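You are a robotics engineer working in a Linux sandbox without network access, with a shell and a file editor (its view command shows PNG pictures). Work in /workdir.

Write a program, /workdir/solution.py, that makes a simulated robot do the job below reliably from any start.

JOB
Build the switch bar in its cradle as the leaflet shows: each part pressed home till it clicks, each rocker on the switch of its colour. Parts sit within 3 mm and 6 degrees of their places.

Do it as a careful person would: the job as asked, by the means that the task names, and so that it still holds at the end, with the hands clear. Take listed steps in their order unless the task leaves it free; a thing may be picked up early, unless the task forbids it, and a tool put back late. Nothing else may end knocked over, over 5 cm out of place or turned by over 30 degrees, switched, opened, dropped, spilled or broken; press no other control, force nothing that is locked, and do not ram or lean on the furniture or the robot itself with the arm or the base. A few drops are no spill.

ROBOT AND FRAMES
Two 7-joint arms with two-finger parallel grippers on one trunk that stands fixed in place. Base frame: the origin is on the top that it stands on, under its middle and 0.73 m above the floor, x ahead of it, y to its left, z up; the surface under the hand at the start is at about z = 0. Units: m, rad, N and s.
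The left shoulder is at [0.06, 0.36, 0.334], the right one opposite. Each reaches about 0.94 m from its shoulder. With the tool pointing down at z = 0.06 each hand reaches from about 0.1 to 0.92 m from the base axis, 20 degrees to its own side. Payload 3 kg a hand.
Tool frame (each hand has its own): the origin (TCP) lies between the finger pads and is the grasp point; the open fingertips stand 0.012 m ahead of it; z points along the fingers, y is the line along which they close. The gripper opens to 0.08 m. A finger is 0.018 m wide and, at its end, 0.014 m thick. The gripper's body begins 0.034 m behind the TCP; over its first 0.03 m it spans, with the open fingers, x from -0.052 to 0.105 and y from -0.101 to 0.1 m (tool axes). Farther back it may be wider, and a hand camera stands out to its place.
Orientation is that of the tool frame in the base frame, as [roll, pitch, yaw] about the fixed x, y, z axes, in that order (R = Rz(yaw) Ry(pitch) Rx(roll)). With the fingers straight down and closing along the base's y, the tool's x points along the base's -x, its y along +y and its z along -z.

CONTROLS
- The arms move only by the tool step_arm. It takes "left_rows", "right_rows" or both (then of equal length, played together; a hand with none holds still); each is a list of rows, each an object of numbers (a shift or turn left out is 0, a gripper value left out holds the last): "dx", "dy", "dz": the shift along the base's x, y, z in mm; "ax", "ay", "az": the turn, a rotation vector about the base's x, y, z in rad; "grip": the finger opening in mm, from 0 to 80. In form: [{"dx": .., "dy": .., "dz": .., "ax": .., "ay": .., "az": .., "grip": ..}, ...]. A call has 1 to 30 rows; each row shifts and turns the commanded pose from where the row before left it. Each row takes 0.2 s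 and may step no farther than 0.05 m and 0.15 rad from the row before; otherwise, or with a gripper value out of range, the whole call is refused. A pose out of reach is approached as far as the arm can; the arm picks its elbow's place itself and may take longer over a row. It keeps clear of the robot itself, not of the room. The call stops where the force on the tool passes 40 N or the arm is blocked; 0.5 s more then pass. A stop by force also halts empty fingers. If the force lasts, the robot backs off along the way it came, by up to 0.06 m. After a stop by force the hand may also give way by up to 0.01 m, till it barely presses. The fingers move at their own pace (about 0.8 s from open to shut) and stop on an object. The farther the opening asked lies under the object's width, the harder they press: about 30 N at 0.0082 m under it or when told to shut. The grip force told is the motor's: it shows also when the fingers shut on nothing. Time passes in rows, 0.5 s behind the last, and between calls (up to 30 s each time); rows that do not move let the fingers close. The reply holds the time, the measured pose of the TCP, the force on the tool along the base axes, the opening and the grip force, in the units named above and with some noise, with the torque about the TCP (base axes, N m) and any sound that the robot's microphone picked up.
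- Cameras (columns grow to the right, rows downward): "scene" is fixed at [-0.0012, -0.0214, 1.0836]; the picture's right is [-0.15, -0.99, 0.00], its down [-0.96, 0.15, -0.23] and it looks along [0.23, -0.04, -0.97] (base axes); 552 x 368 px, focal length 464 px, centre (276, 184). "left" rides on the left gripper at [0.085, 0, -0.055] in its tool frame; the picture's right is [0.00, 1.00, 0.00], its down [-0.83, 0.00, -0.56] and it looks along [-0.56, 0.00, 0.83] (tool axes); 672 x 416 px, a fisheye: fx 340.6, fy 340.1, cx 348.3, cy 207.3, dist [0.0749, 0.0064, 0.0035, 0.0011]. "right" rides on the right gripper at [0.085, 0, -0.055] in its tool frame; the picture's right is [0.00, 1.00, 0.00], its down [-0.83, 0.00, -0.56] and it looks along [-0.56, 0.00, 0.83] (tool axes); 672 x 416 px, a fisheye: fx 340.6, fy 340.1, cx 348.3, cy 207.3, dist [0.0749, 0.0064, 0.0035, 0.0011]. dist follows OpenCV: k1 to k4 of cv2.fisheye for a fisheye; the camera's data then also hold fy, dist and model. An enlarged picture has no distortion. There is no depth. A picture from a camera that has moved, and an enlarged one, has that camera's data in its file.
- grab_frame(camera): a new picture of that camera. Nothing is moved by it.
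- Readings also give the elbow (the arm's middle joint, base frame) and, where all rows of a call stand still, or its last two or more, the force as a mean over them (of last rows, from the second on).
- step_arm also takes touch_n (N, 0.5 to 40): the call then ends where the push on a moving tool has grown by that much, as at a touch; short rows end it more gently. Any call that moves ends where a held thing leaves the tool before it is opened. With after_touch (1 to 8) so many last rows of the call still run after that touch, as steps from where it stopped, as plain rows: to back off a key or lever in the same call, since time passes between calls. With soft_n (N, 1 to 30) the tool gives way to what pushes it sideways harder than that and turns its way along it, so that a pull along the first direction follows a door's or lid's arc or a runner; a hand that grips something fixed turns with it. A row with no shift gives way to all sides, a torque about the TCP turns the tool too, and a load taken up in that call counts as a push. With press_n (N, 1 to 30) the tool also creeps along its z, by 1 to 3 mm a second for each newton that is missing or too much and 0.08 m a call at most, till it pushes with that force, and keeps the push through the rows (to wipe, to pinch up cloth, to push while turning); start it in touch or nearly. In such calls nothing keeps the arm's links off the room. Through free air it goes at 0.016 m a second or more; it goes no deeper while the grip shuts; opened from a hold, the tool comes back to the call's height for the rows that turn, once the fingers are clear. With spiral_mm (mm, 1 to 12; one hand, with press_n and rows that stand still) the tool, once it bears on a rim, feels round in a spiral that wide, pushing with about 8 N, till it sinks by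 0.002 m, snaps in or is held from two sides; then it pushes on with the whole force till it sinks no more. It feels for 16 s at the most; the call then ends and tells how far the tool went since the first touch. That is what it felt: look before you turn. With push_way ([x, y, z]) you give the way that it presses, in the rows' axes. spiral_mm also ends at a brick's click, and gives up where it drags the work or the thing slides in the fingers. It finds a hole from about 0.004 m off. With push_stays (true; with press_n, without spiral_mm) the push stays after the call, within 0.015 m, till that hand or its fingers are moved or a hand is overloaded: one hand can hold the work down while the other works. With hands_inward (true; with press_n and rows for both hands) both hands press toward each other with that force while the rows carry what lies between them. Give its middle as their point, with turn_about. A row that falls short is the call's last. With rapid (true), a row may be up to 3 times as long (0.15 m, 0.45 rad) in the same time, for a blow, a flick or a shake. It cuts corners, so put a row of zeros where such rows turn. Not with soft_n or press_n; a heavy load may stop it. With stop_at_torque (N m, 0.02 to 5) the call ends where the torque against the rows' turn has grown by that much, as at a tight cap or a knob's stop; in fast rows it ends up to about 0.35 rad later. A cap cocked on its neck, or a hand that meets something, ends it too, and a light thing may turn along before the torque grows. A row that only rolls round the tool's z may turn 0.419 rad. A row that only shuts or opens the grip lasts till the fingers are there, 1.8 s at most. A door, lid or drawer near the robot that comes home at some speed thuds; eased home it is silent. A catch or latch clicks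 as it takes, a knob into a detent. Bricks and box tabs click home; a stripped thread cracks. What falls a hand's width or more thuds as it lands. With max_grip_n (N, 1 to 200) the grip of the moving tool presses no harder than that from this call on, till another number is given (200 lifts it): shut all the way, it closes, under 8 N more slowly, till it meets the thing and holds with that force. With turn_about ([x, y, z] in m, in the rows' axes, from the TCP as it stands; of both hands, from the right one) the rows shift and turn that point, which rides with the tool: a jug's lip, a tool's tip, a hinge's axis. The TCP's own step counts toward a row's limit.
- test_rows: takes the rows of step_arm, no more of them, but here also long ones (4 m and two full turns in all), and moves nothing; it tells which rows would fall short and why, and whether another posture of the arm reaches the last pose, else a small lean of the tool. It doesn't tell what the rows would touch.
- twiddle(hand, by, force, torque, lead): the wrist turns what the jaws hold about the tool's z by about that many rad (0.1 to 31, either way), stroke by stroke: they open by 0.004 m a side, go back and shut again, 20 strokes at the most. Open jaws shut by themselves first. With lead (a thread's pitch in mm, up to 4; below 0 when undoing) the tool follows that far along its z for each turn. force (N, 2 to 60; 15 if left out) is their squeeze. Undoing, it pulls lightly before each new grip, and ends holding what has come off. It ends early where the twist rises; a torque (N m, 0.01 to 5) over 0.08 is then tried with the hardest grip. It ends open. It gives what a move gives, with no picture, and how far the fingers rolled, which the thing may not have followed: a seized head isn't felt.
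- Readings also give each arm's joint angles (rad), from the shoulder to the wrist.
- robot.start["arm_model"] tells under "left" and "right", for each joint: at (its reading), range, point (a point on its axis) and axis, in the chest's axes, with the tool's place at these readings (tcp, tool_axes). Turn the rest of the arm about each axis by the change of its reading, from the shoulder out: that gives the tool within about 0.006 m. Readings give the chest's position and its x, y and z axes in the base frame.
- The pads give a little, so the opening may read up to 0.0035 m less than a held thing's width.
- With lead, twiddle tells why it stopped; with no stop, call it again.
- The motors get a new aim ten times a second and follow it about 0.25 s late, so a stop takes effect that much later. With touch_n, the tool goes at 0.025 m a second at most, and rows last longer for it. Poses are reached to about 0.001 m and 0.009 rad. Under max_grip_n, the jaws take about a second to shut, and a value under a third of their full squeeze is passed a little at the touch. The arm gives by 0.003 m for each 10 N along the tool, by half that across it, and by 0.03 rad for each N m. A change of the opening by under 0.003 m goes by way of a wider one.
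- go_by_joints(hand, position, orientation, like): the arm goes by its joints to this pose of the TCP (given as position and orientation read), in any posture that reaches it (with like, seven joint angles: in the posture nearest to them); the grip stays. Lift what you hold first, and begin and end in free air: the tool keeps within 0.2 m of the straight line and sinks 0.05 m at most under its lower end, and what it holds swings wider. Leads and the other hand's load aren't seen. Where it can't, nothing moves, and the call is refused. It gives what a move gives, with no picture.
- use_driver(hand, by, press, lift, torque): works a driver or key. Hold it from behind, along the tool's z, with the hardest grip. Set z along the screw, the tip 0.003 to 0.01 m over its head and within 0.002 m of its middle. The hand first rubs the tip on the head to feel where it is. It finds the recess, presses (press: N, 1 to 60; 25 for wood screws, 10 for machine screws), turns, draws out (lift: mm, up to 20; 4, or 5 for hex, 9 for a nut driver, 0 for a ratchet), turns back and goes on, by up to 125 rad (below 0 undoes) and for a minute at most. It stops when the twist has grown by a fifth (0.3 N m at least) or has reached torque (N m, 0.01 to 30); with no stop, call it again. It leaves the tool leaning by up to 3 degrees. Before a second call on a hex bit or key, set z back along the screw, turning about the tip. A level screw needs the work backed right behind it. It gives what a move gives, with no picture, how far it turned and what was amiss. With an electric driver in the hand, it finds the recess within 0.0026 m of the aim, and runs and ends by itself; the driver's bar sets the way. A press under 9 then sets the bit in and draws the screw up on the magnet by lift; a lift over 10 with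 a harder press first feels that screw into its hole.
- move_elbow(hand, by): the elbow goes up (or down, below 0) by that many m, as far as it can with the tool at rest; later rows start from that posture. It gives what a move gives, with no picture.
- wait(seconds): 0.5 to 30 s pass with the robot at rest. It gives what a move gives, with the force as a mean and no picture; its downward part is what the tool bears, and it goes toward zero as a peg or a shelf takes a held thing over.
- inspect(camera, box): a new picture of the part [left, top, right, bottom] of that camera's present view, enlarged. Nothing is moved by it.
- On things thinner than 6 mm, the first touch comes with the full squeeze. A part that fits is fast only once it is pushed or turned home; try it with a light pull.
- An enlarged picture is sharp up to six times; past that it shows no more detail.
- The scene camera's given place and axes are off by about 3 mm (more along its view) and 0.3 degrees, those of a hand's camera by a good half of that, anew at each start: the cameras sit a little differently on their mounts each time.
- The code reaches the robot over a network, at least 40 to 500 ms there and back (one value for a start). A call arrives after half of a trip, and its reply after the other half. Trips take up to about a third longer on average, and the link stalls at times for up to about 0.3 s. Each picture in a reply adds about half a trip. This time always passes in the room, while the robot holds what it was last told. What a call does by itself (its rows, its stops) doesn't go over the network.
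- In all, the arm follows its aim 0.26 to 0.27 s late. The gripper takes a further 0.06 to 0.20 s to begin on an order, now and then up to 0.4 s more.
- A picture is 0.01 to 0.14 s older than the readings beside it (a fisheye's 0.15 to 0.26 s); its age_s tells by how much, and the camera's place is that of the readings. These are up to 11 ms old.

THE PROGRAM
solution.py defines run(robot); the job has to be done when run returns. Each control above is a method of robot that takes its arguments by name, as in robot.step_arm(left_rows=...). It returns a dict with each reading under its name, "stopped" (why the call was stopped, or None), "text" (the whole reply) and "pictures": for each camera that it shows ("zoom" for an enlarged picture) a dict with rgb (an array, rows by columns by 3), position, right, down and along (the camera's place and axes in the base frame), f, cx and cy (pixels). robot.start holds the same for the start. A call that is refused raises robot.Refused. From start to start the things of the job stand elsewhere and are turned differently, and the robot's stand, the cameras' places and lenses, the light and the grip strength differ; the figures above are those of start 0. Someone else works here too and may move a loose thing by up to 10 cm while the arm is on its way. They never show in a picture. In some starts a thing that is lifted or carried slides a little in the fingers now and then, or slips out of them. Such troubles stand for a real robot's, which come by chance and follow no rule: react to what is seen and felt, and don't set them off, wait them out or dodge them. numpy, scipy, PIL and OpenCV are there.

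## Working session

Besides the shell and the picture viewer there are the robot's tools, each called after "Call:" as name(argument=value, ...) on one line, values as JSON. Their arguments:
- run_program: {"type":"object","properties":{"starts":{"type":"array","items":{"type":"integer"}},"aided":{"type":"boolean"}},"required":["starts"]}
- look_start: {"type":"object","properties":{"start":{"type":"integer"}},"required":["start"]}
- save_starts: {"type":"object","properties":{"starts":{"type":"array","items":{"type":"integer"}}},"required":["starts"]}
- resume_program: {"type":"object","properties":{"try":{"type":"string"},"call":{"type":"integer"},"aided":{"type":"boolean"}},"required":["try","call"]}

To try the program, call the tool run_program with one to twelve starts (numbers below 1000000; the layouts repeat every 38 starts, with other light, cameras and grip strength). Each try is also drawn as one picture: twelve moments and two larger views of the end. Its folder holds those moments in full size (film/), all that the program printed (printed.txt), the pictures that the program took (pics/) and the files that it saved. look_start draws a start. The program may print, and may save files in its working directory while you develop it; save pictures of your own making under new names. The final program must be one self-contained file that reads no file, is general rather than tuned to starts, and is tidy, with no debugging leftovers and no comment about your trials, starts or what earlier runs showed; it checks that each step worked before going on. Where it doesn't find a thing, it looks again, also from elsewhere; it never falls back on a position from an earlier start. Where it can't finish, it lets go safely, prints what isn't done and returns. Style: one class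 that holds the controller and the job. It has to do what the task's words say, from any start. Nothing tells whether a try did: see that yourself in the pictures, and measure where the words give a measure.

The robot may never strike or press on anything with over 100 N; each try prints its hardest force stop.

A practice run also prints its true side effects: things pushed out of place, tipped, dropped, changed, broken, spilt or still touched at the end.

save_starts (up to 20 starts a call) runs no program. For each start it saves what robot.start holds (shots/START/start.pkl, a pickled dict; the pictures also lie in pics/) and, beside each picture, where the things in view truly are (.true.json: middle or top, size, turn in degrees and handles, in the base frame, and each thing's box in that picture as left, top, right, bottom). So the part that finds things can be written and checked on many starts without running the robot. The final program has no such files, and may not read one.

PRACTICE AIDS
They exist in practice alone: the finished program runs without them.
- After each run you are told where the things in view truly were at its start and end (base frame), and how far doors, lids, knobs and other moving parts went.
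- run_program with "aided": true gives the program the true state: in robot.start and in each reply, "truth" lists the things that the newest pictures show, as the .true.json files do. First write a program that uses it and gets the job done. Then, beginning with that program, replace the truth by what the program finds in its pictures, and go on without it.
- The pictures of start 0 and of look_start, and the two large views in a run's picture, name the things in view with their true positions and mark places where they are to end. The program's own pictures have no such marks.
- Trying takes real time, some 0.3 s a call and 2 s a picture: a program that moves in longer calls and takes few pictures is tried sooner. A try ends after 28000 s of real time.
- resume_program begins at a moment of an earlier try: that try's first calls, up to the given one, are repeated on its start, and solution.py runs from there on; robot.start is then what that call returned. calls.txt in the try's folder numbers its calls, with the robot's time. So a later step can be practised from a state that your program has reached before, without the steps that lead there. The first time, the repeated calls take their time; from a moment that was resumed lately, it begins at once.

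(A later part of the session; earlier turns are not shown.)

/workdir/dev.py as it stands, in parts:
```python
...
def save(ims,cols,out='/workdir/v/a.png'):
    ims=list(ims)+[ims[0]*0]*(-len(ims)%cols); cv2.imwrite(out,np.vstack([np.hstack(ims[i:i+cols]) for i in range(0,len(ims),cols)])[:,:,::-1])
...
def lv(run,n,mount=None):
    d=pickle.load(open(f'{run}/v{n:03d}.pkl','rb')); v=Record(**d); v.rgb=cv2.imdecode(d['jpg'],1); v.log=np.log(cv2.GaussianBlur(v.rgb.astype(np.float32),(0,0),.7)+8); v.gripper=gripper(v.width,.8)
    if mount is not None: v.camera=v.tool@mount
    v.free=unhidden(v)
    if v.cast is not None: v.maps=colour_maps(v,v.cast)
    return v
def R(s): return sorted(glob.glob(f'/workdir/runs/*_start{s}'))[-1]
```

```bash
cd /workdir && cat src/f_map.py src/g_plan.py
```

```text
# ---------------------------------------------------------------- a map of heights, with a cell for each mm

MAP_CORNER, MAP_CELLS = np.array([-120, -700]), (900, 1400)
LOOSE_HEIGHT, LEAFLET_HEIGHT, LEAFLET_SLOPE = 30, 270, np.tan(62 * DEG)


def height_map(things):
    heights = np.zeros(MAP_CELLS, np.float32)
    for hull in sorted((apply(pose, h) for body, pose in things for h in body.hulls), key=lambda h: h[:, 2].max()):
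        cells = np.rint((hull[:, :2] - MAP_CORNER)[:, ::-1] * 16).astype(np.int32)
        cv2.fillConvexPoly(heights, cv2.convexHull(cells), float(hull[:, 2].max()), shift=4)
    return heights


def heights_under(heights, points):
    cells = np.clip(np.rint(points[..., :2] - MAP_CORNER).astype(int), 0, np.array(MAP_CELLS) - 1)
    return heights[cells[..., 0], cells[..., 1]]


def overlap(heights, points, pose):
    """How far the deepest of the points lies under the map's surface."""
    world = apply(pose, points)
    return (heights_under(heights, world) - world[:, 2]).max()


def clutter_map(views, known):
    """The heights of all that isn't bare table or a known thing. What runs on far away is taken for a leaflet."""
    table = np.dstack([*(np.indices(MAP_CELLS) + MAP_CORNER[:, None, None]), np.zeros(MAP_CELLS)])
    seen = np.zeros(MAP_CELLS + (2,), np.uint8)
    for view in views:
        explained = grown(np.max([silhouette(view, *thing) for thing in known], 0), 4 * view.focal / view.camera[2, 3])
        layers = np.dstack([(view.maps["bare"] > 0.5) | explained, view.free]) * view.free[..., None]
        seen |= cv2.remap(layers, project(view, table).astype(np.float32), None, cv2.INTER_NEAREST)
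    bare, shown = seen[..., 0], seen[..., 1]
    patches, _ = ndimage.label(1 - grown(1 - bare, 3))
    other = grown(1 - grown(np.uint8(patches == np.bincount(patches[patches > 0]).argmax()), 6), 3)
    rows = np.arange(MAP_CELLS[0])[:, None]
    since = np.maximum.accumulate(np.where(other, -1, rows))
    until = np.minimum.accumulate(np.where(other, MAP_CELLS[0], rows)[::-1])[::-1]
    leaflet = (since > 0) & (until - since > 120) & (np.take_along_axis(shown, np.minimum(since + 15, rows[-1]), 0) > 0)
    slope = np.minimum((rows - since) * LEAFLET_SLOPE, LEAFLET_HEIGHT)
    return (other * np.where(leaflet, slope, LOOSE_HEIGHT)).astype(np.float32)


# ---------------------------------------------------------------- ways and grasps

FEET = {"left": np.array([60.0, 360, 0]), "right": np.array([60.0, -360, 0])}
DOWN = np.diag([-1.0, 1, -1, 1])
PITCH_RANGE = -26 * DEG, 45 * DEG


def lattice(body):
    """Points spread through the shape's boxes."""
    points = []
    for low, high in body.boxes:
        spacing = max(5, np.linalg.norm(high - low) / 18)
        points += itertools.product(*(np.linspace(a, b, int((b - a) / spacing) + 2) for a, b in zip(low, high)))
    return np.array(points)


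@functools.lru_cache(maxsize=None)
def hand_points(width):
    return lattice(join(gripper(width), solid((26, 105), 28, (-110, -42))))


def arm_terms(hand, pose):
    """A tool pose as its distance, bearing and height from the arm's foot, the wrist's twist and the tool's swing."""
    x, y, z = pose[:3, 3] - FEET[hand]
    swing = unit(np.cross(-Z, pose[:3, 2])) * np.arccos(np.clip(-pose[2, 2], -1, 1))
    yaw, bearing = heading(turn(-swing) @ pose @ DOWN), np.arctan2(y, x)
    return np.r_[np.hypot(x, y), bearing, z, wrap(yaw - bearing - np.pi / 4), apply(frame(yaw=-yaw), swing)[:2]]


def arm_pose(hand, terms):
    distance, bearing, z, twist, *swing = terms
    place = FEET[hand] + (distance * np.cos(bearing), distance * np.sin(bearing), z)
    return frame(*place, twist + bearing + np.pi / 4) @ turn([*swing, 0]) @ DOWN


def strain(hand, pose):
    """How awkward a tool pose is for the arm: 0 at ease, 10 at about its limits."""
    wrist = np.linalg.norm((apply(pose, -207 * Z) - FEET[hand])[:2])
    twist = abs(arm_terms(hand, pose)[3])
    return 10 * (max(0, (340 - wrist) / 120) ** 2 + max(0, (wrist - 660) / 140) ** 2 + max(0, (twist - 2.3) / 0.5) ** 2)


def way(hand, start, goal, points, heights):
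    """Poses along an arc round the arm's foot, lifted so that the tool's points stay over the map's surface."""
    a, b = arm_terms(hand, start), arm_terms(hand, goal)
    out, bearing, up, twist, *swing = b - a
    count = max(np.linalg.norm([out, bearing * max(a[0], b[0]), up]) / 15,
                np.linalg.norm([twist + bearing, *swing]) / 0.09)
    poses = [arm_pose(hand, terms) for terms in np.linspace(a, b, int(count) + 2)]
    lifts = ndimage.maximum_filter1d([max(0.0, overlap(heights, points, pose)) for pose in poses], 5)
    steps = np.arange(len(poses))
    lifts = (lifts - 12 * np.abs(steps - steps[:, None])).max(1)
    return [frame(z=lift) @ pose for lift, pose in zip(lifts, poses)]


def thinned(poses):
    return [poses[round(i)] for i in np.linspace(0, len(poses) - 1, min(len(poses), 13))]


def upright(pose):
    return pose[2, 2] > 0.97


def twins(thing, pose, steps=2):
    """The poses at which the thing looks the same; a round one is turned in so many steps."""
    count = round(2 * np.pi / thing.period) if thing.period else steps
    return [pose @ frame(yaw=2 * np.pi * i / count) for i in range(count)]


def resting_lies(thing):
    """The ways that the thing can lie on the table."""
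    turns = [0 * X] if thing.long else [0 * X, X * np.pi / 2, Y * np.pi / 2, X * np.pi]
    return [frame(z=-apply(turn(t), thing.corners)[:, 2].min()) @ turn(t) for t in turns[:1]]


def grasps(thing, pose):
    """The ways to take the thing where it lies. A fitting grasp is one that can also put it into the bar."""
    across = [(0, 3.6, True)] if thing.kind == "grid" else [(1, thing.size[1], True)]
    if thing.period and not thing.long:
        across.append((0, thing.size[0], False))
    lowest = apply(pose, thing.corners)[:, 2].min()
    floor = lowest + (thing.handling.tips if upright(pose) else 1.4)
    pitches = [0] if thing.long else [0, -8, 8, -16, 16, -26, 26, 45]
    leans = [(0, 0)] + [(s * a, -s * b) for s in (-1, 1) for a, b in ((7, 0), (9, 7)) if thing.kind == "plate"]
    for spin in np.arange(0, 180, 15) if thing.period == 0 and abs(pose[2, 2]) > 0.97 else [0]:
        lying = pose @ frame(yaw=spin * DEG)
        middle = apply(lying, thing.handling.grip * Z)
        for (axis, width, fitting), side, pitch, (lean, aside), room in itertools.product(
                across, (-1, 1), pitches, leans, (3,) if thing.kind == "grid" else (6, 3)):
            closing = side * lying[:3, axis]
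            if abs(closing[2]) > 0.5:
                continue
            level = frame(*middle, np.arctan2(-closing[0], closing[1]))
            tool = level @ turn(X * lean * DEG) @ turn(Y * pitch * DEG) @ DOWN
            dip = 12.3 * np.cos(pitch * DEG) + 9 * abs(np.sin(pitch * DEG))
            tool = tool @ frame(z=min(0, (middle[2] - floor - dip) / np.cos(pitch * DEG)))
            tipped = -np.arctan2(lying[:3, 2] @ level[:3, 0], lying[2, 2])
            wanted = tipped if abs(tipped) < 2.1 else -np.sign(pitch or 1) * np.pi / 2
            roll = np.clip(pitch * DEG + wanted, *PITCH_RANGE) - pitch * DEG
            rights = abs(wanted - roll) < 0.38 and abs(lying[:3, 2] @ level[:3, 1]) < 0.5
            yield Record(roll=roll if rights else 0.0, rights=rights, pose=lying, tool=frame(*level[:3, 1] * aside) @ tool, grip=inverse(tool) @ lying, width=width,
                         opening=round(min(80, width + 2 * (room + abs(aside)))), pitch=pitch * DEG, level=level,
                         fitting=fitting and upright(pose) and abs(pitch) < 20,
                         cost=(pitch / 16) ** 2 + abs(lean) / 5 + abs(aside) / 5 + (6 - room) / 2)


def crowding(maps, width, tool):
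    """How near the hand comes to other things: 0 well clear, 10 at a touch."""
    return sum(weight * np.clip(overlap(heights, hand_points(width), tool), 0, most)
               for heights, weight, most in zip(maps, (6, 1, 0.3), (30, 4, 4)))
```

```bash
cd /workdir && cat src/h_job.py
```

```text
# ---------------------------------------------------------------- the controller and the job

MOUNT = frame(85, 0, -55) @ turn(-34.2 * DEG * Y) @ frame(yaw=np.pi / 2)
FLANGE = -110 * Z
PICTURE_SIZE, LENS_CENTRE = np.array([672, 416]), np.array([348, 207])
PARKING = {"left": frame(330, 600, 360, 0.7) @ DOWN, "right": frame(330, -600, 360, -0.7) @ DOWN}
OVERVIEWS = {"right": ((450, -360), (170, -360), (170, -50), (450, -50)), "left": ((450, 240), (170, 240))}
OTHER_OVERVIEWS = {"right": ((320, -480), (310, -200)), "left": ((310, 100), (350, 400))}
HOVER = {False: 45, True: 80}
ENTRY, FIRM_PRESS, REST_HEIGHT = 14, 13, 10


class SwitchBarBuilder:
    """Finds the parts with the hand cameras and fits them into the cradle in the order of the leaflet."""

    def __init__(self, robot):
        self.robot = robot
        self.tool, self.width, self.cast = {}, {}, {}
        self.mount = {hand: MOUNT for hand in FEET}
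        self.cradle, self.parts = cradle_part(), leaflet_parts()
        self.bar, self.working = None, None
        self.clutter = np.full(MAP_CELLS, LEAFLET_HEIGHT, np.float32)
        self.clicked = False
        self.note(robot.wait(seconds=0.5))
        self.aim, self.arrivals = dict(self.tool), dict.fromkeys(FEET, 1)

    # ------------------------------------------------------------ moving

    def note(self, reply):
        for hand in FEET:
            self.tool[hand] = frame(*np.multiply(reply[hand + "_position"], 1000))
            self.tool[hand][:3, :3] = Rotation.from_euler("xyz", reply[hand + "_orientation"]).as_matrix()
            self.width[hand] = reply[hand + "_width"] * 1000
        self.clicked |= any(sound in reply["text"] for sound in ("heard: snap", "heard: click"))
        return reply

    def send(self, hand, rows, **options):
        """Plays the rows; tells whether they all ran as asked."""
        for first in range(0, len(rows), 30):
            reply = self.note(self.robot.step_arm(**{hand + "_rows": rows[first:first + 30]}, **options))
            cut_short = reply["stopped"] or "out of reach" in reply["text"]
            if cut_short or "press_n" in options:
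                self.aim[hand], self.arrivals[hand] = self.tool[hand], 1
            if cut_short:
                return False
        return True

    def rows_through(self, hand, poses, step):
        rows = []
        for start, end in zip([self.aim[hand], *poses], poses):
            shift, rotation = end[:3, 3] - start[:3, 3], rotation_between(start, end)
            count = int(max(np.linalg.norm(shift), 340 * np.linalg.norm(rotation)) / step) + 1
            rows += [dict(zip(("dx", "dy", "dz", "ax", "ay", "az"), (np.r_[shift, rotation] / count).tolist()))] * count
        return rows

    def follow(self, hand, poses, step, grip=None, **options):
        """Goes through the poses. The arm lands a little beside its aim, so the aim is averaged over arrivals."""
        rows = self.rows_through(hand, poses, step) + [{}]
        if grip is not None:
            rows[0] = dict(rows[0], grip=float(grip))
        if not self.send(hand, rows, **options):
            return False
        self.arrivals[hand] += 1
        share, aim, reached = max(1 / self.arrivals[hand], 0.15), poses[-1], self.tool[hand]
        wrist = apply(aim, FLANGE)
        self.aim[hand] = (frame(*share * (apply(reached, FLANGE) - wrist))
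                          @ turn(share * rotation_between(aim, reached), wrist) @ aim)
        return True

    def lower(self, hand, target, height, beyond, step, force):
        """Goes to a height above the target, then straight down until it is there or feels the force."""
        if not self.follow(hand, [frame(z=height) @ target], 5, touch_n=5):
            return False
        slant = (self.tool[hand] - self.aim[hand])[:3, :3] @ FLANGE
        target = frame(*slant) @ target
        target[:3, :3] = self.aim[hand][:3, :3]
        return self.follow(hand, [frame(z=height - 1) @ target, frame(z=-beyond) @ target], step, touch_n=force)

    def set_grip(self, hand, opening):
        return self.send(hand, [{"grip": float(opening)}, {}])

    def known(self, but=None):
        return [(t.body, t.pose) for t in (self.cradle, *self.parts) if t.pose is not None and t is not but]

    def heights(self, but=None):
        return np.maximum(self.clutter, height_map(self.known(but)))

    def headroom(self, but=None):
        """The surface that a travelling hand stays over."""
        return grown(np.maximum(self.heights(but), LOOSE_HEIGHT), 4) + 10

    def travel(self, hand, goal, load=None, grip=None):
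        """Goes over everything to the goal, or to as far above it as it takes to stay clear."""
        points = hand_points(round(grip or self.width[hand]))
        if load:
            points = np.vstack([points, apply(load.grip, lattice(load.body))])
        poses = way(hand, self.aim[hand], goal, points, self.headroom(load))
        return self.follow(hand, poses[:-1:2 if load else 3] + poses[-1:], 35 if load else 48, grip)

    def call_on(self, hand):
        """Parks the other hand."""
        self.working, other = hand, "left" if hand == "right" else "right"
        if np.linalg.norm((self.tool[other] - PARKING[other])[:3, 3]) > 20:
            self.travel(other, PARKING[other])

    def in_reach(self, hand, poses):
        rows = self.rows_through(hand, poses, np.inf)
        try:
            return "every row is in reach" in self.robot.test_rows(**{hand + "_rows": rows})["text"]
        except self.robot.Refused:
            return False

    # ------------------------------------------------------------ looking

    def look(self, hand, points=None, half=166):
        """An enlarged picture from the hand's camera that takes in the points, or else the middle of its view."""
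        tool, middle = self.tool[hand], LENS_CENTRE
        if points is not None:
            seen = apply(inverse(tool @ self.mount[hand]), points)
            angle = np.arctan2(np.hypot(*seen[:, :2].T), seen[:, 2])[:, None]
            pixels = (LENS_CENTRE + unit(seen[:, :2]) * 340 * angle * (1 + 0.075 * angle ** 2)).clip(0, PICTURE_SIZE)
            middle, half = (pixels.min(0) + pixels.max(0)) / 2, int(np.clip(np.ptp(pixels, axis=0).max() / 2, 56, 200))
        middle = np.clip(middle.astype(int), half, PICTURE_SIZE - half)
        zoom = self.robot.inspect(camera=hand, box=np.r_[middle - half, middle + half].tolist())["pictures"]["zoom"]
        view = Record(hand=hand, rgb=zoom["rgb"], tool=tool, camera=tool @ self.mount[hand], focal=zoom["f"],
                      centre=np.array([zoom["cx"], zoom["cy"]]) - 0.5, width=self.width[hand],
                      gripper=gripper(self.width[hand], 0.8),
                      log=np.log(cv2.GaussianBlur(zoom["rgb"].astype(np.float32), (0, 0), 0.7) + 8))
        view.free = unhidden(view)
        return view

    def look_at(self, hand, thing, pose, margin):
        return self.look(hand, apply(pose, solid(*(thing.size / 2 + (margin, margin, 0))).hulls[0] + thing.middle))

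    def overview(self, places):
        """Pictures straight down on these places, from high up."""
        views = []
        for hand, spots in places.items():
            self.call_on(hand)
            taken = []
            for x, y in spots:
                self.travel(hand, frame(x + 30, y, 420) @ turn(0.5 * Y) @ DOWN @ frame(*-MOUNT[:3, 3]), grip=80)
                taken.append(self.look(hand))
            if hand not in self.cast:
                self.cast[hand] = colour_cast(taken)
            for view in taken:
                view.maps = colour_maps(view, self.cast[hand])
            views += taken
        return views

    def calibrate(self, hand):
        """Finds how the camera sits on the hand, and just where the cradle is, from views from all sides."""
        self.call_on(hand)
        views, (x, y, _) = [], self.cradle.pose[:3, 3]
        bearing = np.arctan2(y - FEET[hand][1], x - FEET[hand][0])
        for twist, pitch, place in ((-1.2, 0.25, (15, 55, 140)), (0.1, 0, (45, -45, 100)), (1.3, 0.25, (15, -55, 150)),
                                    (2.5, 0, (45, 45, 100))):
            self.travel(hand, frame(x, y, 0, bearing + twist) @ frame(*place) @ turn(pitch * Y) @ DOWN)
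            views.append(self.look_at(hand, self.cradle, self.cradle.pose, 10))
        correction, pose, left = camera_correction(views, self.cradle.body, self.cradle.pose)
        if left < 0.25:
            self.mount[hand], self.cradle.pose = self.mount[hand] @ correction, pose
        return left < 0.25

    def identify(self, views, things, lies):
        """Gives each thing the likeliest place in the views that nothing else has."""
        matches = [(*match, thing) for thing in things for match in sightings(views, thing, lies(thing), 14 if thing.kind == 'module' else 6)]
        for score, pose, thing in sorted(matches, key=lambda match: -match[0]):
            middle = apply(pose, thing.middle)
            taken = any(np.linalg.norm(apply(other.pose, other.middle) - middle) < 12 for other in self.parts
                        if other.pose is not None)
            if thing.pose is None and score > 0.35 and not taken and heights_under(self.clutter, middle) < 5:
                thing.pose = pose

    def survey(self):
        views = self.overview(OVERVIEWS)
        found = sightings(views, self.cradle, [frame()], 4)
        if not found or found[0][0] < 0.4:
            return False
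        self.cradle.pose = min(twins(self.cradle, found[0][1]), key=lambda pose: pose[1, 0])
        self.clutter = clutter_map(views, self.known())
        if not all(self.calibrate(hand) or self.calibrate(hand) for hand in ("left", "right")):
            return False
        self.bar, self.clutter = self.cradle.pose, np.zeros(MAP_CELLS, np.float32)
        views = [from_camera(view, view.tool @ self.mount[view.hand]) for view in views]
        self.identify(views, self.parts, lambda thing: [frame(z=REST_HEIGHT if thing.kind in ("grid", "plate") else 0)])
        rested = [np.vstack([apply(t.pose, solid(89, 33, (0, 1)).hulls[0]) for t in self.parts
                             if t.kind in ("grid", "plate") and t.pose is not None] or np.zeros((1, 3)))]
        self.rest = height_map([(shape(hulls=rested), frame())])
        self.clutter = clutter_map(views, self.known())
        return True

    def find(self, thing, near):
        """Looks for the thing near a place, then all over the table."""
        thing.pose = None
        hand = "left" if near[1] > 80 else "right"
        spot = np.clip(near[:2], (200, -450), (450, 300))
        for places in ({hand: [spot]}, OVERVIEWS, OTHER_OVERVIEWS):
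            self.identify(self.overview(places), [thing], resting_lies)
            if thing.pose is not None:
                return True
        return False

    def neighbours(self, thing):
        return [(body, pose) for body, pose in self.known(thing) if body is not self.cradle.body
                and np.linalg.norm((pose - thing.pose)[:3, 3]) < 150]

    def look_closely(self, hand, thing):
        """Corrects the thing's pose from the hand above it; tells whether it is there."""
        view, before = self.look_at(hand, thing, thing.pose, 14), thing.pose
        view.maps = colour_maps(view, self.cast[hand])
        score, pose = sighting(view, thing, [before], apply(before, thing.middle), 12)
        if score < 0.3:
            return False
        if thing.period == 0 and abs(pose[2, 2]) > 0.99:
            pose = frame(*(pose - before)[:3, 3]) @ before
        thing.pose = min(twins(thing, pose), key=lambda twin: np.linalg.norm(rotation_between(before, twin)))
        return True

    def look_in_hand(self, hand, thing):
        points = apply(thing.grip, solid(*(thing.size / 2 + 5)).hulls[0] + thing.middle).clip(-60, 85)
        return self.look(hand, apply(self.tool[hand], points))

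    def built(self):
        return join(*[moved(thing.body, thing.seat) for thing in self.parts if thing.home])

    def look_at_bar(self, hand):
        """Finds where the bar lies within the cradle's play."""
        view = self.look_at(hand, self.parts[0], self.bar @ frame(z=25), 5)
        pose, agreement = refine([view], self.built(), self.bar, [0.6, 0.6, 0, 0, 0, 0.006],
                                 [(self.cradle.body, self.cradle.pose)])
        self.bar = pose
        for thing in self.parts:
            if thing.home:
                thing.pose = self.bar @ thing.seat
        return view, agreement

    # ------------------------------------------------------------ planning

    def clearing(self, thing, grasp, hand, maps):
        """A pose on open table to set the thing down at, rolled toward upright as far as the hand can lean."""
        held = turn(Y * grasp.roll) @ inverse(grasp.level) @ grasp.pose
        fingers = apply(held @ inverse(grasp.grip), hand_points(grasp.opening))
        held = frame(z=max(-apply(held, thing.corners)[:, 2].min(), 1.2 - fingers[:, 2].min())) @ held
        room, options = ndimage.distance_transform_edt(maps[0] == 0), []
        wanted = np.linalg.norm(thing.size) / 2 + (35 if upright(held) else 90)
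        for x, y in itertools.product(range(180, 461, 20), range(-340, 301, 20)):
            cost = max(0, wanted - heights_under(room, np.array([x, y]))) / 3
            options.append((cost + np.hypot(x - grasp.pose[0, 3], y - grasp.pose[1, 3]) / 60, x, y))
        goals = [(cost, frame(x, y, 0, yaw) @ held) for cost, x, y in sorted(options)[:30]
                 for yaw in np.arange(12) * np.pi / 6]
        return min(goals, key=lambda goal: goal[0] + strain(hand, goal[1] @ inverse(grasp.grip))
                   + crowding(maps, grasp.opening, goal[1] @ inverse(grasp.grip)))[1]

    def plan(self, thing, failures):
        """The best way in reach to bring the thing into its seat, or else to a clearing to take it anew from there."""
        heights, options = self.heights(thing), []
        maps = [grown(heights, margin) for margin in (1, 3, 8)]
        upper_hand = hand_points(10)[hand_points(10)[:, 2] < -33]
        for grasp in grasps(thing, thing.pose):
            cost = grasp.cost + crowding(maps, grasp.opening, grasp.tool)
            cost += 12 * sum(np.linalg.norm((grasp.tool - tool)[:2, 3]) < 15 and abs(grasp.tool[:3, 1] @ tool[:3, 1]) > 0.95
                             for tool in failures)
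            for hand in FEET:
                taking = cost + strain(hand, grasp.tool) + (0 if hand == self.working else 1.5)
                options.append((taking + (15 if grasp.rights else 40), hand, grasp, None))
                for goal in twins(thing, self.bar @ thing.seat) if grasp.fitting else []:
                    tool = goal @ inverse(grasp.grip)
                    options.append((taking + strain(hand, tool) + 6 * max(0, overlap(maps[1], upper_hand, tool)),
                                    hand, grasp, goal))
        options.sort(key=lambda option: option[0])
        headroom, refused = self.headroom(thing), set()
        for cost, hand, grasp, goal in options:
            key = hand, grasp.tool[:3, :3].round(2).tobytes()
            if cost > 120 or len(refused) > 40:
                break
            if key in refused:
                continue
            self.call_on(hand)
            points, hover = hand_points(grasp.opening), frame(z=HOVER[thing.long]) @ grasp.tool
            there = thinned(way(hand, self.aim[hand], hover, points, headroom)) + [grasp.tool]
            if not self.in_reach(hand, there):
                refused.add(key)
                continue
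            place = self.clearing(thing, grasp, hand, maps) if goal is None else goal
            tool = place @ inverse(grasp.grip)
            if self.in_reach(hand, there + thinned(way(hand, grasp.tool, tool, points, headroom)) + [tool]):
                return Record(**vars(grasp), hand=hand, goal=place, seats=goal is not None, total=cost)
        return None

    # ------------------------------------------------------------ handling

    def holds(self, plan):
        return abs(self.width[plan.hand] + 0.7 - plan.width) < 2.2

    def rise(self, hand, height):
        return self.follow(hand, [frame(z=z) @ self.aim[hand] for z in (2, 5, 10, 17, height)], 12)

    def take(self, thing, plan, shift):
        """Goes down round the thing and grips it; tells whether it has it."""
        hand, tool = plan.hand, shift @ plan.tool
        if self.lower(hand, tool, 30, 0, 3, 4):
            self.set_grip(hand, 0)
            if self.holds(plan):
                return True
            self.set_grip(hand, plan.opening)
        self.rise(hand, 45)
        return False

    def learn_grip(self, thing, plan):
        """Measures how the thing sits in the fingers while it still lies where it was taken."""
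        tool, middle = self.tool[plan.hand], apply(thing.pose, thing.middle)
        squeezed = tool @ plan.grip
        shift = plan.level[:3, 1] * (plan.level[:3, 1] @ (apply(squeezed, thing.middle) - middle))
        pose = frame(*shift) @ turn(Z * rotation_between(thing.pose, squeezed)[2], middle) @ thing.pose
        thing.grip = inverse(tool) @ pose
        view = self.look_in_hand(plan.hand, thing)
        pose, _ = refine([view], thing.body, pose, [0.7, 0.7, 0, 0, 0, 0.006 if thing.period else 0])
        thing.grip = inverse(tool) @ pose
        thing.look = refine([in_hand(view)], thing.body, thing.grip, HELD)[0]

    def check_grip(self, hand, thing):
        """Follows what the thing has slid in the fingers."""
        look = held_pose(self.look_in_hand(hand, thing), thing.body, thing.look)
        thing.grip, thing.look = look @ inverse(thing.look) @ thing.grip, look

    def press_home(self, thing, plan):
        """Lowers the thing into its seat till it clicks; tells whether it is home."""
        hand = plan.hand
        for attempt in range(3):
            self.check_grip(hand, thing)
            target = plan.goal @ inverse(thing.grip)
            self.clicked = False
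            self.lower(hand, target, ENTRY + 2, 8, 1.3, thing.handling.force)
            if attempt and not self.clicked and not self.is_down(thing, plan):
                self.send(hand, [{}] * 3, press_n=thing.handling.force, spiral_mm=3, push_way=[0, 0, -1])
            if self.clicked or self.is_down(thing, plan):
                self.send(hand, [{}] * 4, press_n=FIRM_PRESS, push_way=[0, 0, -1])
                if self.clicked or thing.kind == "box":
                    return True
            self.follow(hand, [frame(z=ENTRY + 12) @ target], 4)
            if not self.holds(plan):
                break
        return False

    def is_down(self, thing, plan):
        return apply(self.tool[plan.hand] @ thing.grip, thing.middle)[2] - apply(plan.goal, thing.middle)[2] < 1.5

    def set_down(self, thing, plan):
        self.lower(plan.hand, plan.goal @ inverse(thing.grip), 15, 3, 2, 3)
        self.set_grip(plan.hand, plan.opening)
        self.rise(plan.hand, 50)

    def fit(self, thing):
        """Brings one part home, wherever it gets to on the way; tells whether it did."""
        failures, last_seen = [], self.bar[:3, 3]
        for _ in range(14):
            if thing.pose is None and not self.find(thing, last_seen):
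                return False
            last_seen, plan = thing.pose[:3, 3], self.plan(thing, failures)
            if plan is None:
                return False
            hand, thing.pose = plan.hand, plan.pose
            if not self.travel(hand, frame(z=HOVER[thing.long]) @ plan.tool, grip=plan.opening):
                failures.append(plan.tool)
                continue
            if not self.look_closely(hand, thing):
                thing.pose = None
                continue
            shift = thing.pose @ inverse(plan.pose)
            if np.abs(apply(thing.pose, thing.corners) - apply(plan.pose, thing.corners)).max() > 4:
                continue
            if not self.take(thing, plan, shift):
                failures.append(plan.tool)
                continue
            self.learn_grip(thing, plan)
            goal = frame(z=ENTRY + 12) @ plan.goal @ inverse(thing.grip)
            carried = self.rise(hand, 24) and self.holds(plan) and self.travel(hand, goal, thing) and self.holds(plan)
            if carried and plan.seats and self.press_home(thing, plan):
                thing.home, thing.pose = True, plan.goal
                self.set_grip(hand, plan.width + thing.handling.play)
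                self.rise(hand, 40)
                self.follow(hand, [frame(z=35) @ self.aim[hand]], 12, grip=80)
                self.look_at_bar(hand)
                return True
            if self.holds(plan):
                if plan.seats or not carried:
                    heights = self.heights(thing)
                    plan.goal = self.clearing(thing, plan, hand, [grown(heights, margin) for margin in (1, 3, 8)])
                    self.travel(hand, frame(z=25) @ plan.goal @ inverse(thing.grip), thing)
                self.set_down(thing, plan)
            last_seen, thing.pose = self.tool[hand][:3, 3], None
        return False

    def build(self):
        if self.survey():
            for thing in self.parts:
                if not self.fit(thing):
                    break
        for hand in FEET:
            self.travel(hand, PARKING[hand])
        missing = [thing.name for thing in self.parts if not thing.home]
        print("Not fitted: " + ", ".join(missing) if missing else "The switch bar is built.")
```

```bash
cd /workdir && ls runs | tail -8 && ls runs/025_start4 | head -30 && cut -c1-200 runs/025_start4/log.txt | sed -n '/== face plate/,/== lens/p'
```

```text
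021_start0
022_start0
023_start0
024_start0
025_start1
025_start2
025_start3
025_start4
calls.txt
film
film.png
log.txt
pics
printed.txt
solution.py
state_back_box.pkl
state_blue_rocker.pkl
state_blue_strip.pkl
state_blue_switch.pkl
state_dimmer.pkl
state_face_plate.pkl
state_first_outlet.pkl
state_grid.pkl
state_knob.pkl
state_lens.pkl
state_pilot.pkl
state_red_rocker.pkl
state_red_strip.pkl
state_red_switch.pkl
state_second_outlet.pkl
v001.pkl
v002.pkl
v003.pkl
v004.pkl
v005.pkl
v006.pkl
v007.pkl
v008.pkl
== face plate t 466.0
 plan t=466.0 left seats=True cost 7 pitch 0 roll 0 w58 open 80 at [ 489.6 -121.2   10. ] tests 2 cpu 0
 hover v61 True [ 1.2 -2.1  0.   0.   0.   0.2]
 take True w 57.7 [-0.   0.2  1.4 -0.   0.3 -0. ]
 grip v62 [ 0.4  0.4 -1.4  0.  -0.3  0.1] bias [ 0.  -0.  -0.  -0.3  0.1  0. ]
   ! 485.1 ['stopped in row 14 (left hand): the held thing left the tool; the commanded pose is now the measured one']
  ## EVENT DROP
 find v63 True [419.9 -89.5  66.5] [ 439.3 -100.     0.     0.     0.   128.2]
 plan t=494.9 right seats=True cost 0 pitch 0 roll 0 w58 open 70 at [ 439.3 -100.     0. ] tests 2 cpu 0
 hover v64 True [-0.7 -0.1  0.   0.   0.   0.3]
 take False w 70.1 [ -1.6  -0.6 -48.7  -0.    0.2   0.2]
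  ## EVENT miss
 plan t=508.1 right seats=True cost 12 pitch 0 roll 0 w58 open 70 at [ 439.8 -100.5    0. ] tests 2 cpu 0
 hover v65 True [ 0.4 -0.5  0.   0.   0.  -0.6]
 take False w 70.1 [ -0.7   0.8 -49.2   0.    0.2   0. ]
  ## EVENT miss
 plan t=517.8 right seats=True cost 24 pitch 0 roll 0 w58 open 70 at [440.  -99.8   0. ] tests 2 cpu 0
 hover v66 True [-0.1 -0.2  0.   0.   0.   0.1]
 take True w 57.9 [ 0.1 -0.4 -0.3  0.  -0.3  0.1]
 grip v67 [-0.5 -0.2  0.3 -0.   0.3  0.3] bias [-0.1  0.   0.2  0.4  0.   0. ]
   ! 529.6 ['stopped in row 6 (right hand): the held thing left the tool; the commanded pose is now the measured one']
  ## EVENT DROP
 find v68 True [440.4 -99.5  38.4] [ 438.5 -100.2    0.     0.     0.   128.1]
 plan t=533.4 right seats=True cost 24 pitch 0 roll 0 w58 open 70 at [ 438.5 -100.2    0. ] tests 2 cpu 0
 hover v69 True [-0.7 -0.6  0.   0.   0.   0.3]
 take False w 69.9 [ -1.2   0.3 -44.3  -0.2  -0.    0. ]
  ## EVENT miss
 plan t=546.8 right seats=True cost 36 pitch 0 roll 0 w58 open 70 at [ 439.5 -100.3    0. ] tests 2 cpu 0
 hover v70 True [-1.6 -0.3  0.   0.   0.  -0.9]
 take True w 57.7 [ 0.7 -0.   0.1 -0.1 -0.   0.2]
 grip v71 [-0.7 -0.3 -0.1  0.1  0.  -0.2] bias [-0.1 -0.   0.1  0.2  0.1  0. ]
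 slid v72 [ 2.  -0.2 -5.2  0.7 -2.8 -0.5] w 58.0
  ## EVENT slid
    {'touch_n': 5} 6 True [ 1.1  0.1 16.3  0.2 -0.1  0.1] F [0.8, 0.0, 0.1] 
   ! 570.6 ['heard: snap']
    {'touch_n': 10} 20 False [-0.1 -0.5  0.  -0.1  0.2  0.1] F [0.0, 3.1, -2.7] click
    {'press_n': 13} 4 True [-0.3 -0.2 -0.5 -0.2  0.1  0.1] F [-0.5, -1.5, 13.0] click
 home True
 bar v73 [1.08, 1.0, 0.34] 0.67
== lens t 577.0
```

```bash
cd /workdir && cut -c1-200 runs/025_start1/log.txt | sed -n '/== blue strip/,$p' | head -60; cat dev.py; cat lay.py | head -40
```

```text
== blue strip t 161.9
 plan t=168.0 right seats=False cost 24 pitch 45 roll 0 w64 open 76 at [ 173.1 -268.6    0. ] tests 31 cpu 3
  ## EVENT reloc
 hover v23 True [ 1.1 -0.6  0.   0.   0.  -0.1]
 take True w 62.8 [-1.  -0.5 -0.9 -0.1 -0.  -0.1]
 grip v24 [0.7 0.3 0.7 0.1 0.  0.1] bias [-0.   0.  -0.   0.1  0.2  0.1]
 find v25 True [ 210.  -255.5   70.9] [ 199.7 -261.2    0.     0.     0.   119.6]
 plan t=210.9 left seats=False cost 19 pitch -26 roll 0 w64 open 76 at [ 199.7 -261.2    0. ] tests 26 cpu 2
  ## EVENT reloc
 hover v26 True [ 0.2 -0.7  0.   0.   0.   0.2]
 take True w 63.1 [ 0.2 -1.6  2.4 -0.4  0.2 -0.1]
 grip v27 [-1.1 -0.1 -2.   0.3 -0.2 -0.1] bias [-0.7 -0.   0.4  0.1  0.4  0. ]
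 find v28 True [ 203.5 -255.7   69.1] [ 199.8 -258.7    0.     0.     0.   119.7]
 plan t=264.9 left seats=False cost 19 pitch -26 roll 0 w64 open 76 at [ 199.8 -258.7    0. ] tests 26 cpu 2
  ## EVENT reloc
 hover v29 True [ 0.1 -1.1  0.   0.   0.   0.3]
 take True w 63.3 [-0.5  0.5 -0.2 -0.   0.2  0. ]
 grip v30 [ 0.4  0.1  0.2  0.  -0.2  0. ] bias [-1.  -0.1  0.9 -0.1  3.4  0.1]
 find v31 True [ 204.1 -258.5   70.3] [ 198.7 -262.4    0.     0.     0.   119.7]
 plan t=321.0 left seats=False cost 19 pitch -26 roll 0 w64 open 76 at [ 198.7 -262.4    0. ] tests 25 cpu 3
  ## EVENT reloc
 hover v32 True [ 0.3 -1.  -0.   0.   0.   0.2]
 take True w 63.1 [ 0.2 -0.7  0.7 -0.2 -0.1  0.3]
 grip v33 [-0.   0.1 -0.8  0.3  0.1 -0.1] bias [-0.5  0.   0.8 -0.  -4.8  0. ]
 find v34 True [ 203.7 -257.    69.3] [ 199.6 -261.1    0.     0.     0.   120.2]
 plan t=376.7 left seats=False cost 19 pitch -26 roll 0 w64 open 76 at [ 199.6 -261.1    0. ] tests 35 cpu 7
  ## EVENT reloc
 hover v35 True [ 0.2 -1.1  0.   0.   0.   0.2]
 take True w 63.0 [-0.8 -0.9 -0.5 -0.  -0.   0.1]
 grip v36 [ 1.   0.   0.4  0.1  0.  -0.1] bias [ 0.1  0.   0.6  0.1 -4.1 -0. ]
 find v37 True [ 202.8 -256.4   72.3] [ 198.7 -261.4    0.     0.     0.   119.8]
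 plan t=438.6 left seats=False cost 19 pitch -26 roll 0 w64 open 76 at [ 198.7 -261.4    0. ] tests 35 cpu 8
  ## EVENT reloc
 hover v38 True [ 0.1 -1.4  0.   0.   0.   0.2]
 take True w 63.2 [-0.2  0.4 -0.6  0.1 -0.   0. ]
 grip v39 [ 0.2 -0.1  0.6 -0.1  0.   0. ] bias [ 0.6  0.1  0.3  0.  -3.7 -0. ]
 find v40 True [ 206.1 -257.8   71.9] [ 199.7 -262.2    0.     0.     0.   119.7]
 plan t=501.9 left seats=False cost 19 pitch -26 roll 0 w64 open 76 at [ 199.7 -262.2    0. ] tests 35 cpu 7
  ## EVENT reloc
 hover v41 True [ 0.6 -0.8  0.   0.   0.   0.2]
 take True w 63.1 [ 0.7 -1.5 -0.8 -0.  -0.  -0.1]
 grip v42 [-0.3  0.   0.6 -0.   0.   0. ] bias [ 0.7  0.   0.   0.1 -3.4 -0. ]
 find v43 True [ 204.4 -256.6   70.2] [ 198.8 -260.4    0.     0.     0.   119.7]
 plan t=563.6 left seats=False cost 19 pitch -26 roll 0 w64 open 76 at [ 198.8 -260.4    0. ] tests 35 cpu 9
  ## EVENT reloc
 hover v44 True [ 0.7 -1.5  0.   0.   0.   0.2]
 take True w 62.9 [-1.3 -0.1 -0.7 -0.1  0.1  0.2]
 grip v45 [ 1.7  0.1  0.5  0.2 -0.1 -0. ] bias [ 0.4  0.   0.   0.1 -3.4 -0. ]
 find v46 True [ 203.5 -257.    70.1] [ 199.5 -261.6    0.     0.     0.   120.2]
 plan t=627.7 left seats=False cost 19 pitch -26 roll 0 w64 open 76 at [ 199.5 -261.6    0. ] tests 35 cpu 6
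  ## EVENT reloc
 hover v47 True [ 0.6 -1.7 -0.   0.   0.   0.3]
 take True w 63.2 [-0.2  0.6 -0.2  0.4 -0.1 -0.2]
 grip v48 [ 0.4  0.1  0.1 -0.4  0.1  0.2] bias [-2.4 -0.   1.6  0.1  8.   0. ]
 find v49 True [ 203.4 -257.9   68.9] [ 198.5 -260.5    0.     0.     0.   119.7]
 plan t=689.3 left seats=False cost 19 pitch -26 roll 0 w64 open 76 at [ 198.5 -260.5    0. ] tests 35 cpu 8
  ## EVENT reloc
 hover v50 True [ 0.2 -1.   0.   0.   0.   0.2]
 take True w 62.8 [ 1.2 -0.3 -0.6 -0.1  0.   0.3]
 grip v51 [-1.7  0.1  0.8  0.2 -0.  -0.1] bias [ 0.2  0.   0.9  0.1 -4.6 -0. ]
import sys,glob,pickle,os,importlib
def build(parts=None,out='/workdir/core.py'):
    s=''.join(open(f).read() for f in sorted(glob.glob('/workdir/src/*.py')) if parts is None or os.path.basename(f)[0] in parts)
    open(out,'w').write(s)
build(out='/workdir/core.py')
from core import *
np.set_printoptions(suppress=True,precision=2,linewidth=200)
MOUNT0=np.eye(4); MOUNT0[:3,:3]=np.array([[0,1,0],[-.8271,0,-.562],[-.562,0,.8271]]).T; MOUNT0[:3,3]=[85,0,-55]
u,_,vt=np.linalg.svd(MOUNT0[:3,:3]); MOUNT0[:3,:3]=u@vt
def nudge(c): return frame(*c[:3])@turn(c[3:6])
CAL={'right':nudge(np.r_[-0.41,0.23,3.07,-np.array([0.93,2.2,3.15])/1000]),'left':nudge(np.r_[0.53,-0.93,0.01,-np.array([3.9,0.1,4.1])/1000])}
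def loadv(n,cal=None,width=80):
    d=pickle.load(open(n+'.pkl','rb')); rgb=cv2.imread(n+'.png')[:,:,::-1].copy(); T=np.eye(4); T[:3,3]=d['tool'][0]*1000; T[:3,:3]=d['tool'][1]
    t=d.get('truth'); t=t['things'] if isinstance(t,dict) else t
    v=Record(gripper=gripper(width,.8),rgb=rgb,log=np.log(cv2.GaussianBlur(rgb.astype(np.float32),(0,0),.7)+8),tool=T,camera=T@MOUNT0@(np.eye(4) if cal is None else CAL[cal]),focal=d['f'],centre=np.array([d['cx']-.5,d['cy']-.5]),width=width,truth=t,name=n); v.free=unhidden(v); return v
def draw(v,body,pose,others=(),size=None,crop=True):
    f=nearest_edges(v,body,pose,.4,others); S=2; im=cv2.resize(((v.rgb/255.)**.7*255).astype(np.uint8),None,fx=S,fy=S,interpolation=cv2.INTER_CUBIC)
    if f:
        for p,t,m in zip(f.pixels,f.target,f.merit):
            a=tuple(np.rint((p+.5)*S-.5).astype(int).tolist()); b=tuple(np.rint((t+.5)*S-.5).astype(int).tolist())
            cv2.line(im,a,b,(255,0,255)); cv2.circle(im,a,2,(0,255,0) if m>.25 else (255,255,0),-1)
        if crop:
            c=(f.pixels.min(0)+f.pixels.max(0))/2*S; r=(np.ptp(f.pixels,axis=0).max()/2*1.15+8)*S; im=cv2.getRectSubPix(im,(int(2*r),int(2*r)),tuple(c.tolist()))
    return cv2.resize(im,(size,size),interpolation=cv2.INTER_AREA) if size else im
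def save(ims,cols,out='/workdir/v/a.png'):
    ims=list(ims)+[ims[0]*0]*(-len(ims)%cols); cv2.imwrite(out,np.vstack([np.hstack(ims[i:i+cols]) for i in range(0,len(ims),cols)])[:,:,::-1])
def dims(make,d0,sets,free=None,iters=4):
    """sets: list of (views,pose); fits named sizes and planar poses"""
    from scipy.optimize import least_squares
    names=list(free or d0); d=dict(d0); poses=[p for _,p in sets]
    for reach in (1.2,.8,.5,.4,.4)[-iters-1:]:
        b=make(**d); P=[[(v,nearest_edges(v,b,p,reach)) for v in vs] for (vs,_),p in zip(sets,poses)]
        base=[[f.points-b.edges[f.index,:3] for v,f in q] for q in P]
        def res(x):
            bb=make(**{**d,**dict(zip(names,x))}); o=[]
            if len(bb.edges)!=len(b.edges): bb=b
            for k,q in enumerate(P):
                y=x[len(names)+3*k:][:3]; T=poses[k]@frame(y[0],y[1],0,y[2]/50)
                for (v,f),off in zip(q,base[k]):
                    pts=bb.edges[f.index,:3]+off*((bb.edges[f.index,12]+1e-9)/(b.edges[f.index,12]+1e-9))[:,None]
                    o.append(((project(v,apply(T,pts))-f.target)*f.across).sum(1)/f.scale*f.merit*f.weight**.5)
            return np.concatenate(o+[(x[:len(names)]-[d0[n] for n in names])*.05])
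        r=least_squares(res,np.r_[[d[n] for n in names],np.zeros(3*len(sets))],loss='cauchy',f_scale=.1,diff_step=None,max_nfev=12)
        d.update(zip(names,r.x)); poses=[p@frame(y[0],y[1],0,y[2]/50) for p,y in zip(poses,r.x[len(names):].reshape(-1,3))]
    print({k:round(float(v),2) for k,v in d.items()},[np.r_[p[:2,3],heading(p)/DEG] for p in poses]); return d,poses
def lv(run,n,mount=None):
    d=pickle.load(open(f'{run}/v{n:03d}.pkl','rb')); v=Record(**d); v.rgb=cv2.imdecode(d['jpg'],1); v.log=np.log(cv2.GaussianBlur(v.rgb.astype(np.float32),(0,0),.7)+8); v.gripper=gripper(v.width,.8)
    if mount is not None: v.camera=v.tool@mount
    v.free=unhidden(v)
    if v.cast is not None: v.maps=colour_maps(v,v.cast)
    return v
def R(s): return sorted(glob.glob(f'/workdir/runs/*_start{s}'))[-1]
import json,glob,pickle,numpy as np
def layout(i):
    T={}
    fs=glob.glob(f'runs/0*_start{i+38}/s?.pkl')
    for f in fs:
        t=pickle.load(open(f,'rb'))['truth']; t=t['things'] if isinstance(t,dict) else t
        for x in t: T[(x['name'],tuple(x['centre']))]=x
    return list(T.values())
PARTS=('back box','terminal','black grid','module','face plate','orange lens','rocker','dimmer knob')
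def ispart(x): return any(p in x['name'] for p in PARTS)
if __name__=='__main__':
    for i in range(38):
        L=layout(i); P=[x for x in L if ispart(x)]; o=[]
        for x in P:
            c=np.array(x['centre'][:2]); rr=np.hypot(*(c-[.06,-.36])); rl=np.hypot(*(c-[.06,.36]))
            if not(.28<rr<.78) and not(.28<rl<.66) : o.append(f"{x['name'].split()[-1] if 'module' not in x['name'] else x['name'][:12]}({c[0]:.3f},{c[1]:.3f},{x['yaw']:.0f}) r{rr:.2f} l{rl:.2f}")
        lf=[x for x in L if x['name']=='switch bar leaflet'][0]; g=[x for x in L if x['name']=='white face plate'][0]
        print(i,len(P),'gap %.3f'%(lf['centre'][0]-lf['size'][1]/2-g['centre'][0]),lf['yaw'],g['yaw'],'|'.join(o))
```

```bash
cd /workdir && awk '$0 ~ /^ *[0-9]+/' runs/025_start4/calls.txt | head -3; grep -n "" runs/025_start4/calls.txt | sed -n '1,400p' | awk '{print}' | grep -E " (49[0-9]|50[0-9]|51[0-9]|52[0-9])\.[0-9]" | cut -c1-220; cat > t7.py <<'E'
from dev import *
r=R(4); ims=[]
for n in (62,63,64,65,67,68):
    v=lv(r,n); ims.append(cv2.resize(((v.rgb/255.)**.7*255).astype(np.uint8),(500,500)))
save(ims,3)
E
python t7.py
```

```text
1 1.2 s wait
2 5.2 s step_arm
3 7.1 s step_arm
268:268 490.7 s step_arm
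269:269 494.9 s step_arm
270:270 495.0 s inspect
271:271 496.1 s test_rows
272:272 496.2 s test_rows
273:273 499.6 s step_arm
274:274 499.6 s inspect
275:275 502.9 s step_arm
276:276 505.9 s step_arm
277:277 508.1 s step_arm
278:278 508.3 s test_rows
279:279 508.3 s test_rows
280:280 509.5 s step_arm
281:281 509.6 s inspect
282:282 512.8 s step_arm
283:283 515.7 s step_arm
284:284 517.8 s step_arm
285:285 518.0 s test_rows
286:286 518.1 s test_rows
287:287 519.3 s step_arm
288:288 519.3 s inspect
289:289 522.4 s step_arm
290:290 525.3 s step_arm
291:291 527.0 s step_arm
292:292 527.1 s inspect
293:293 529.6 s step_arm
```

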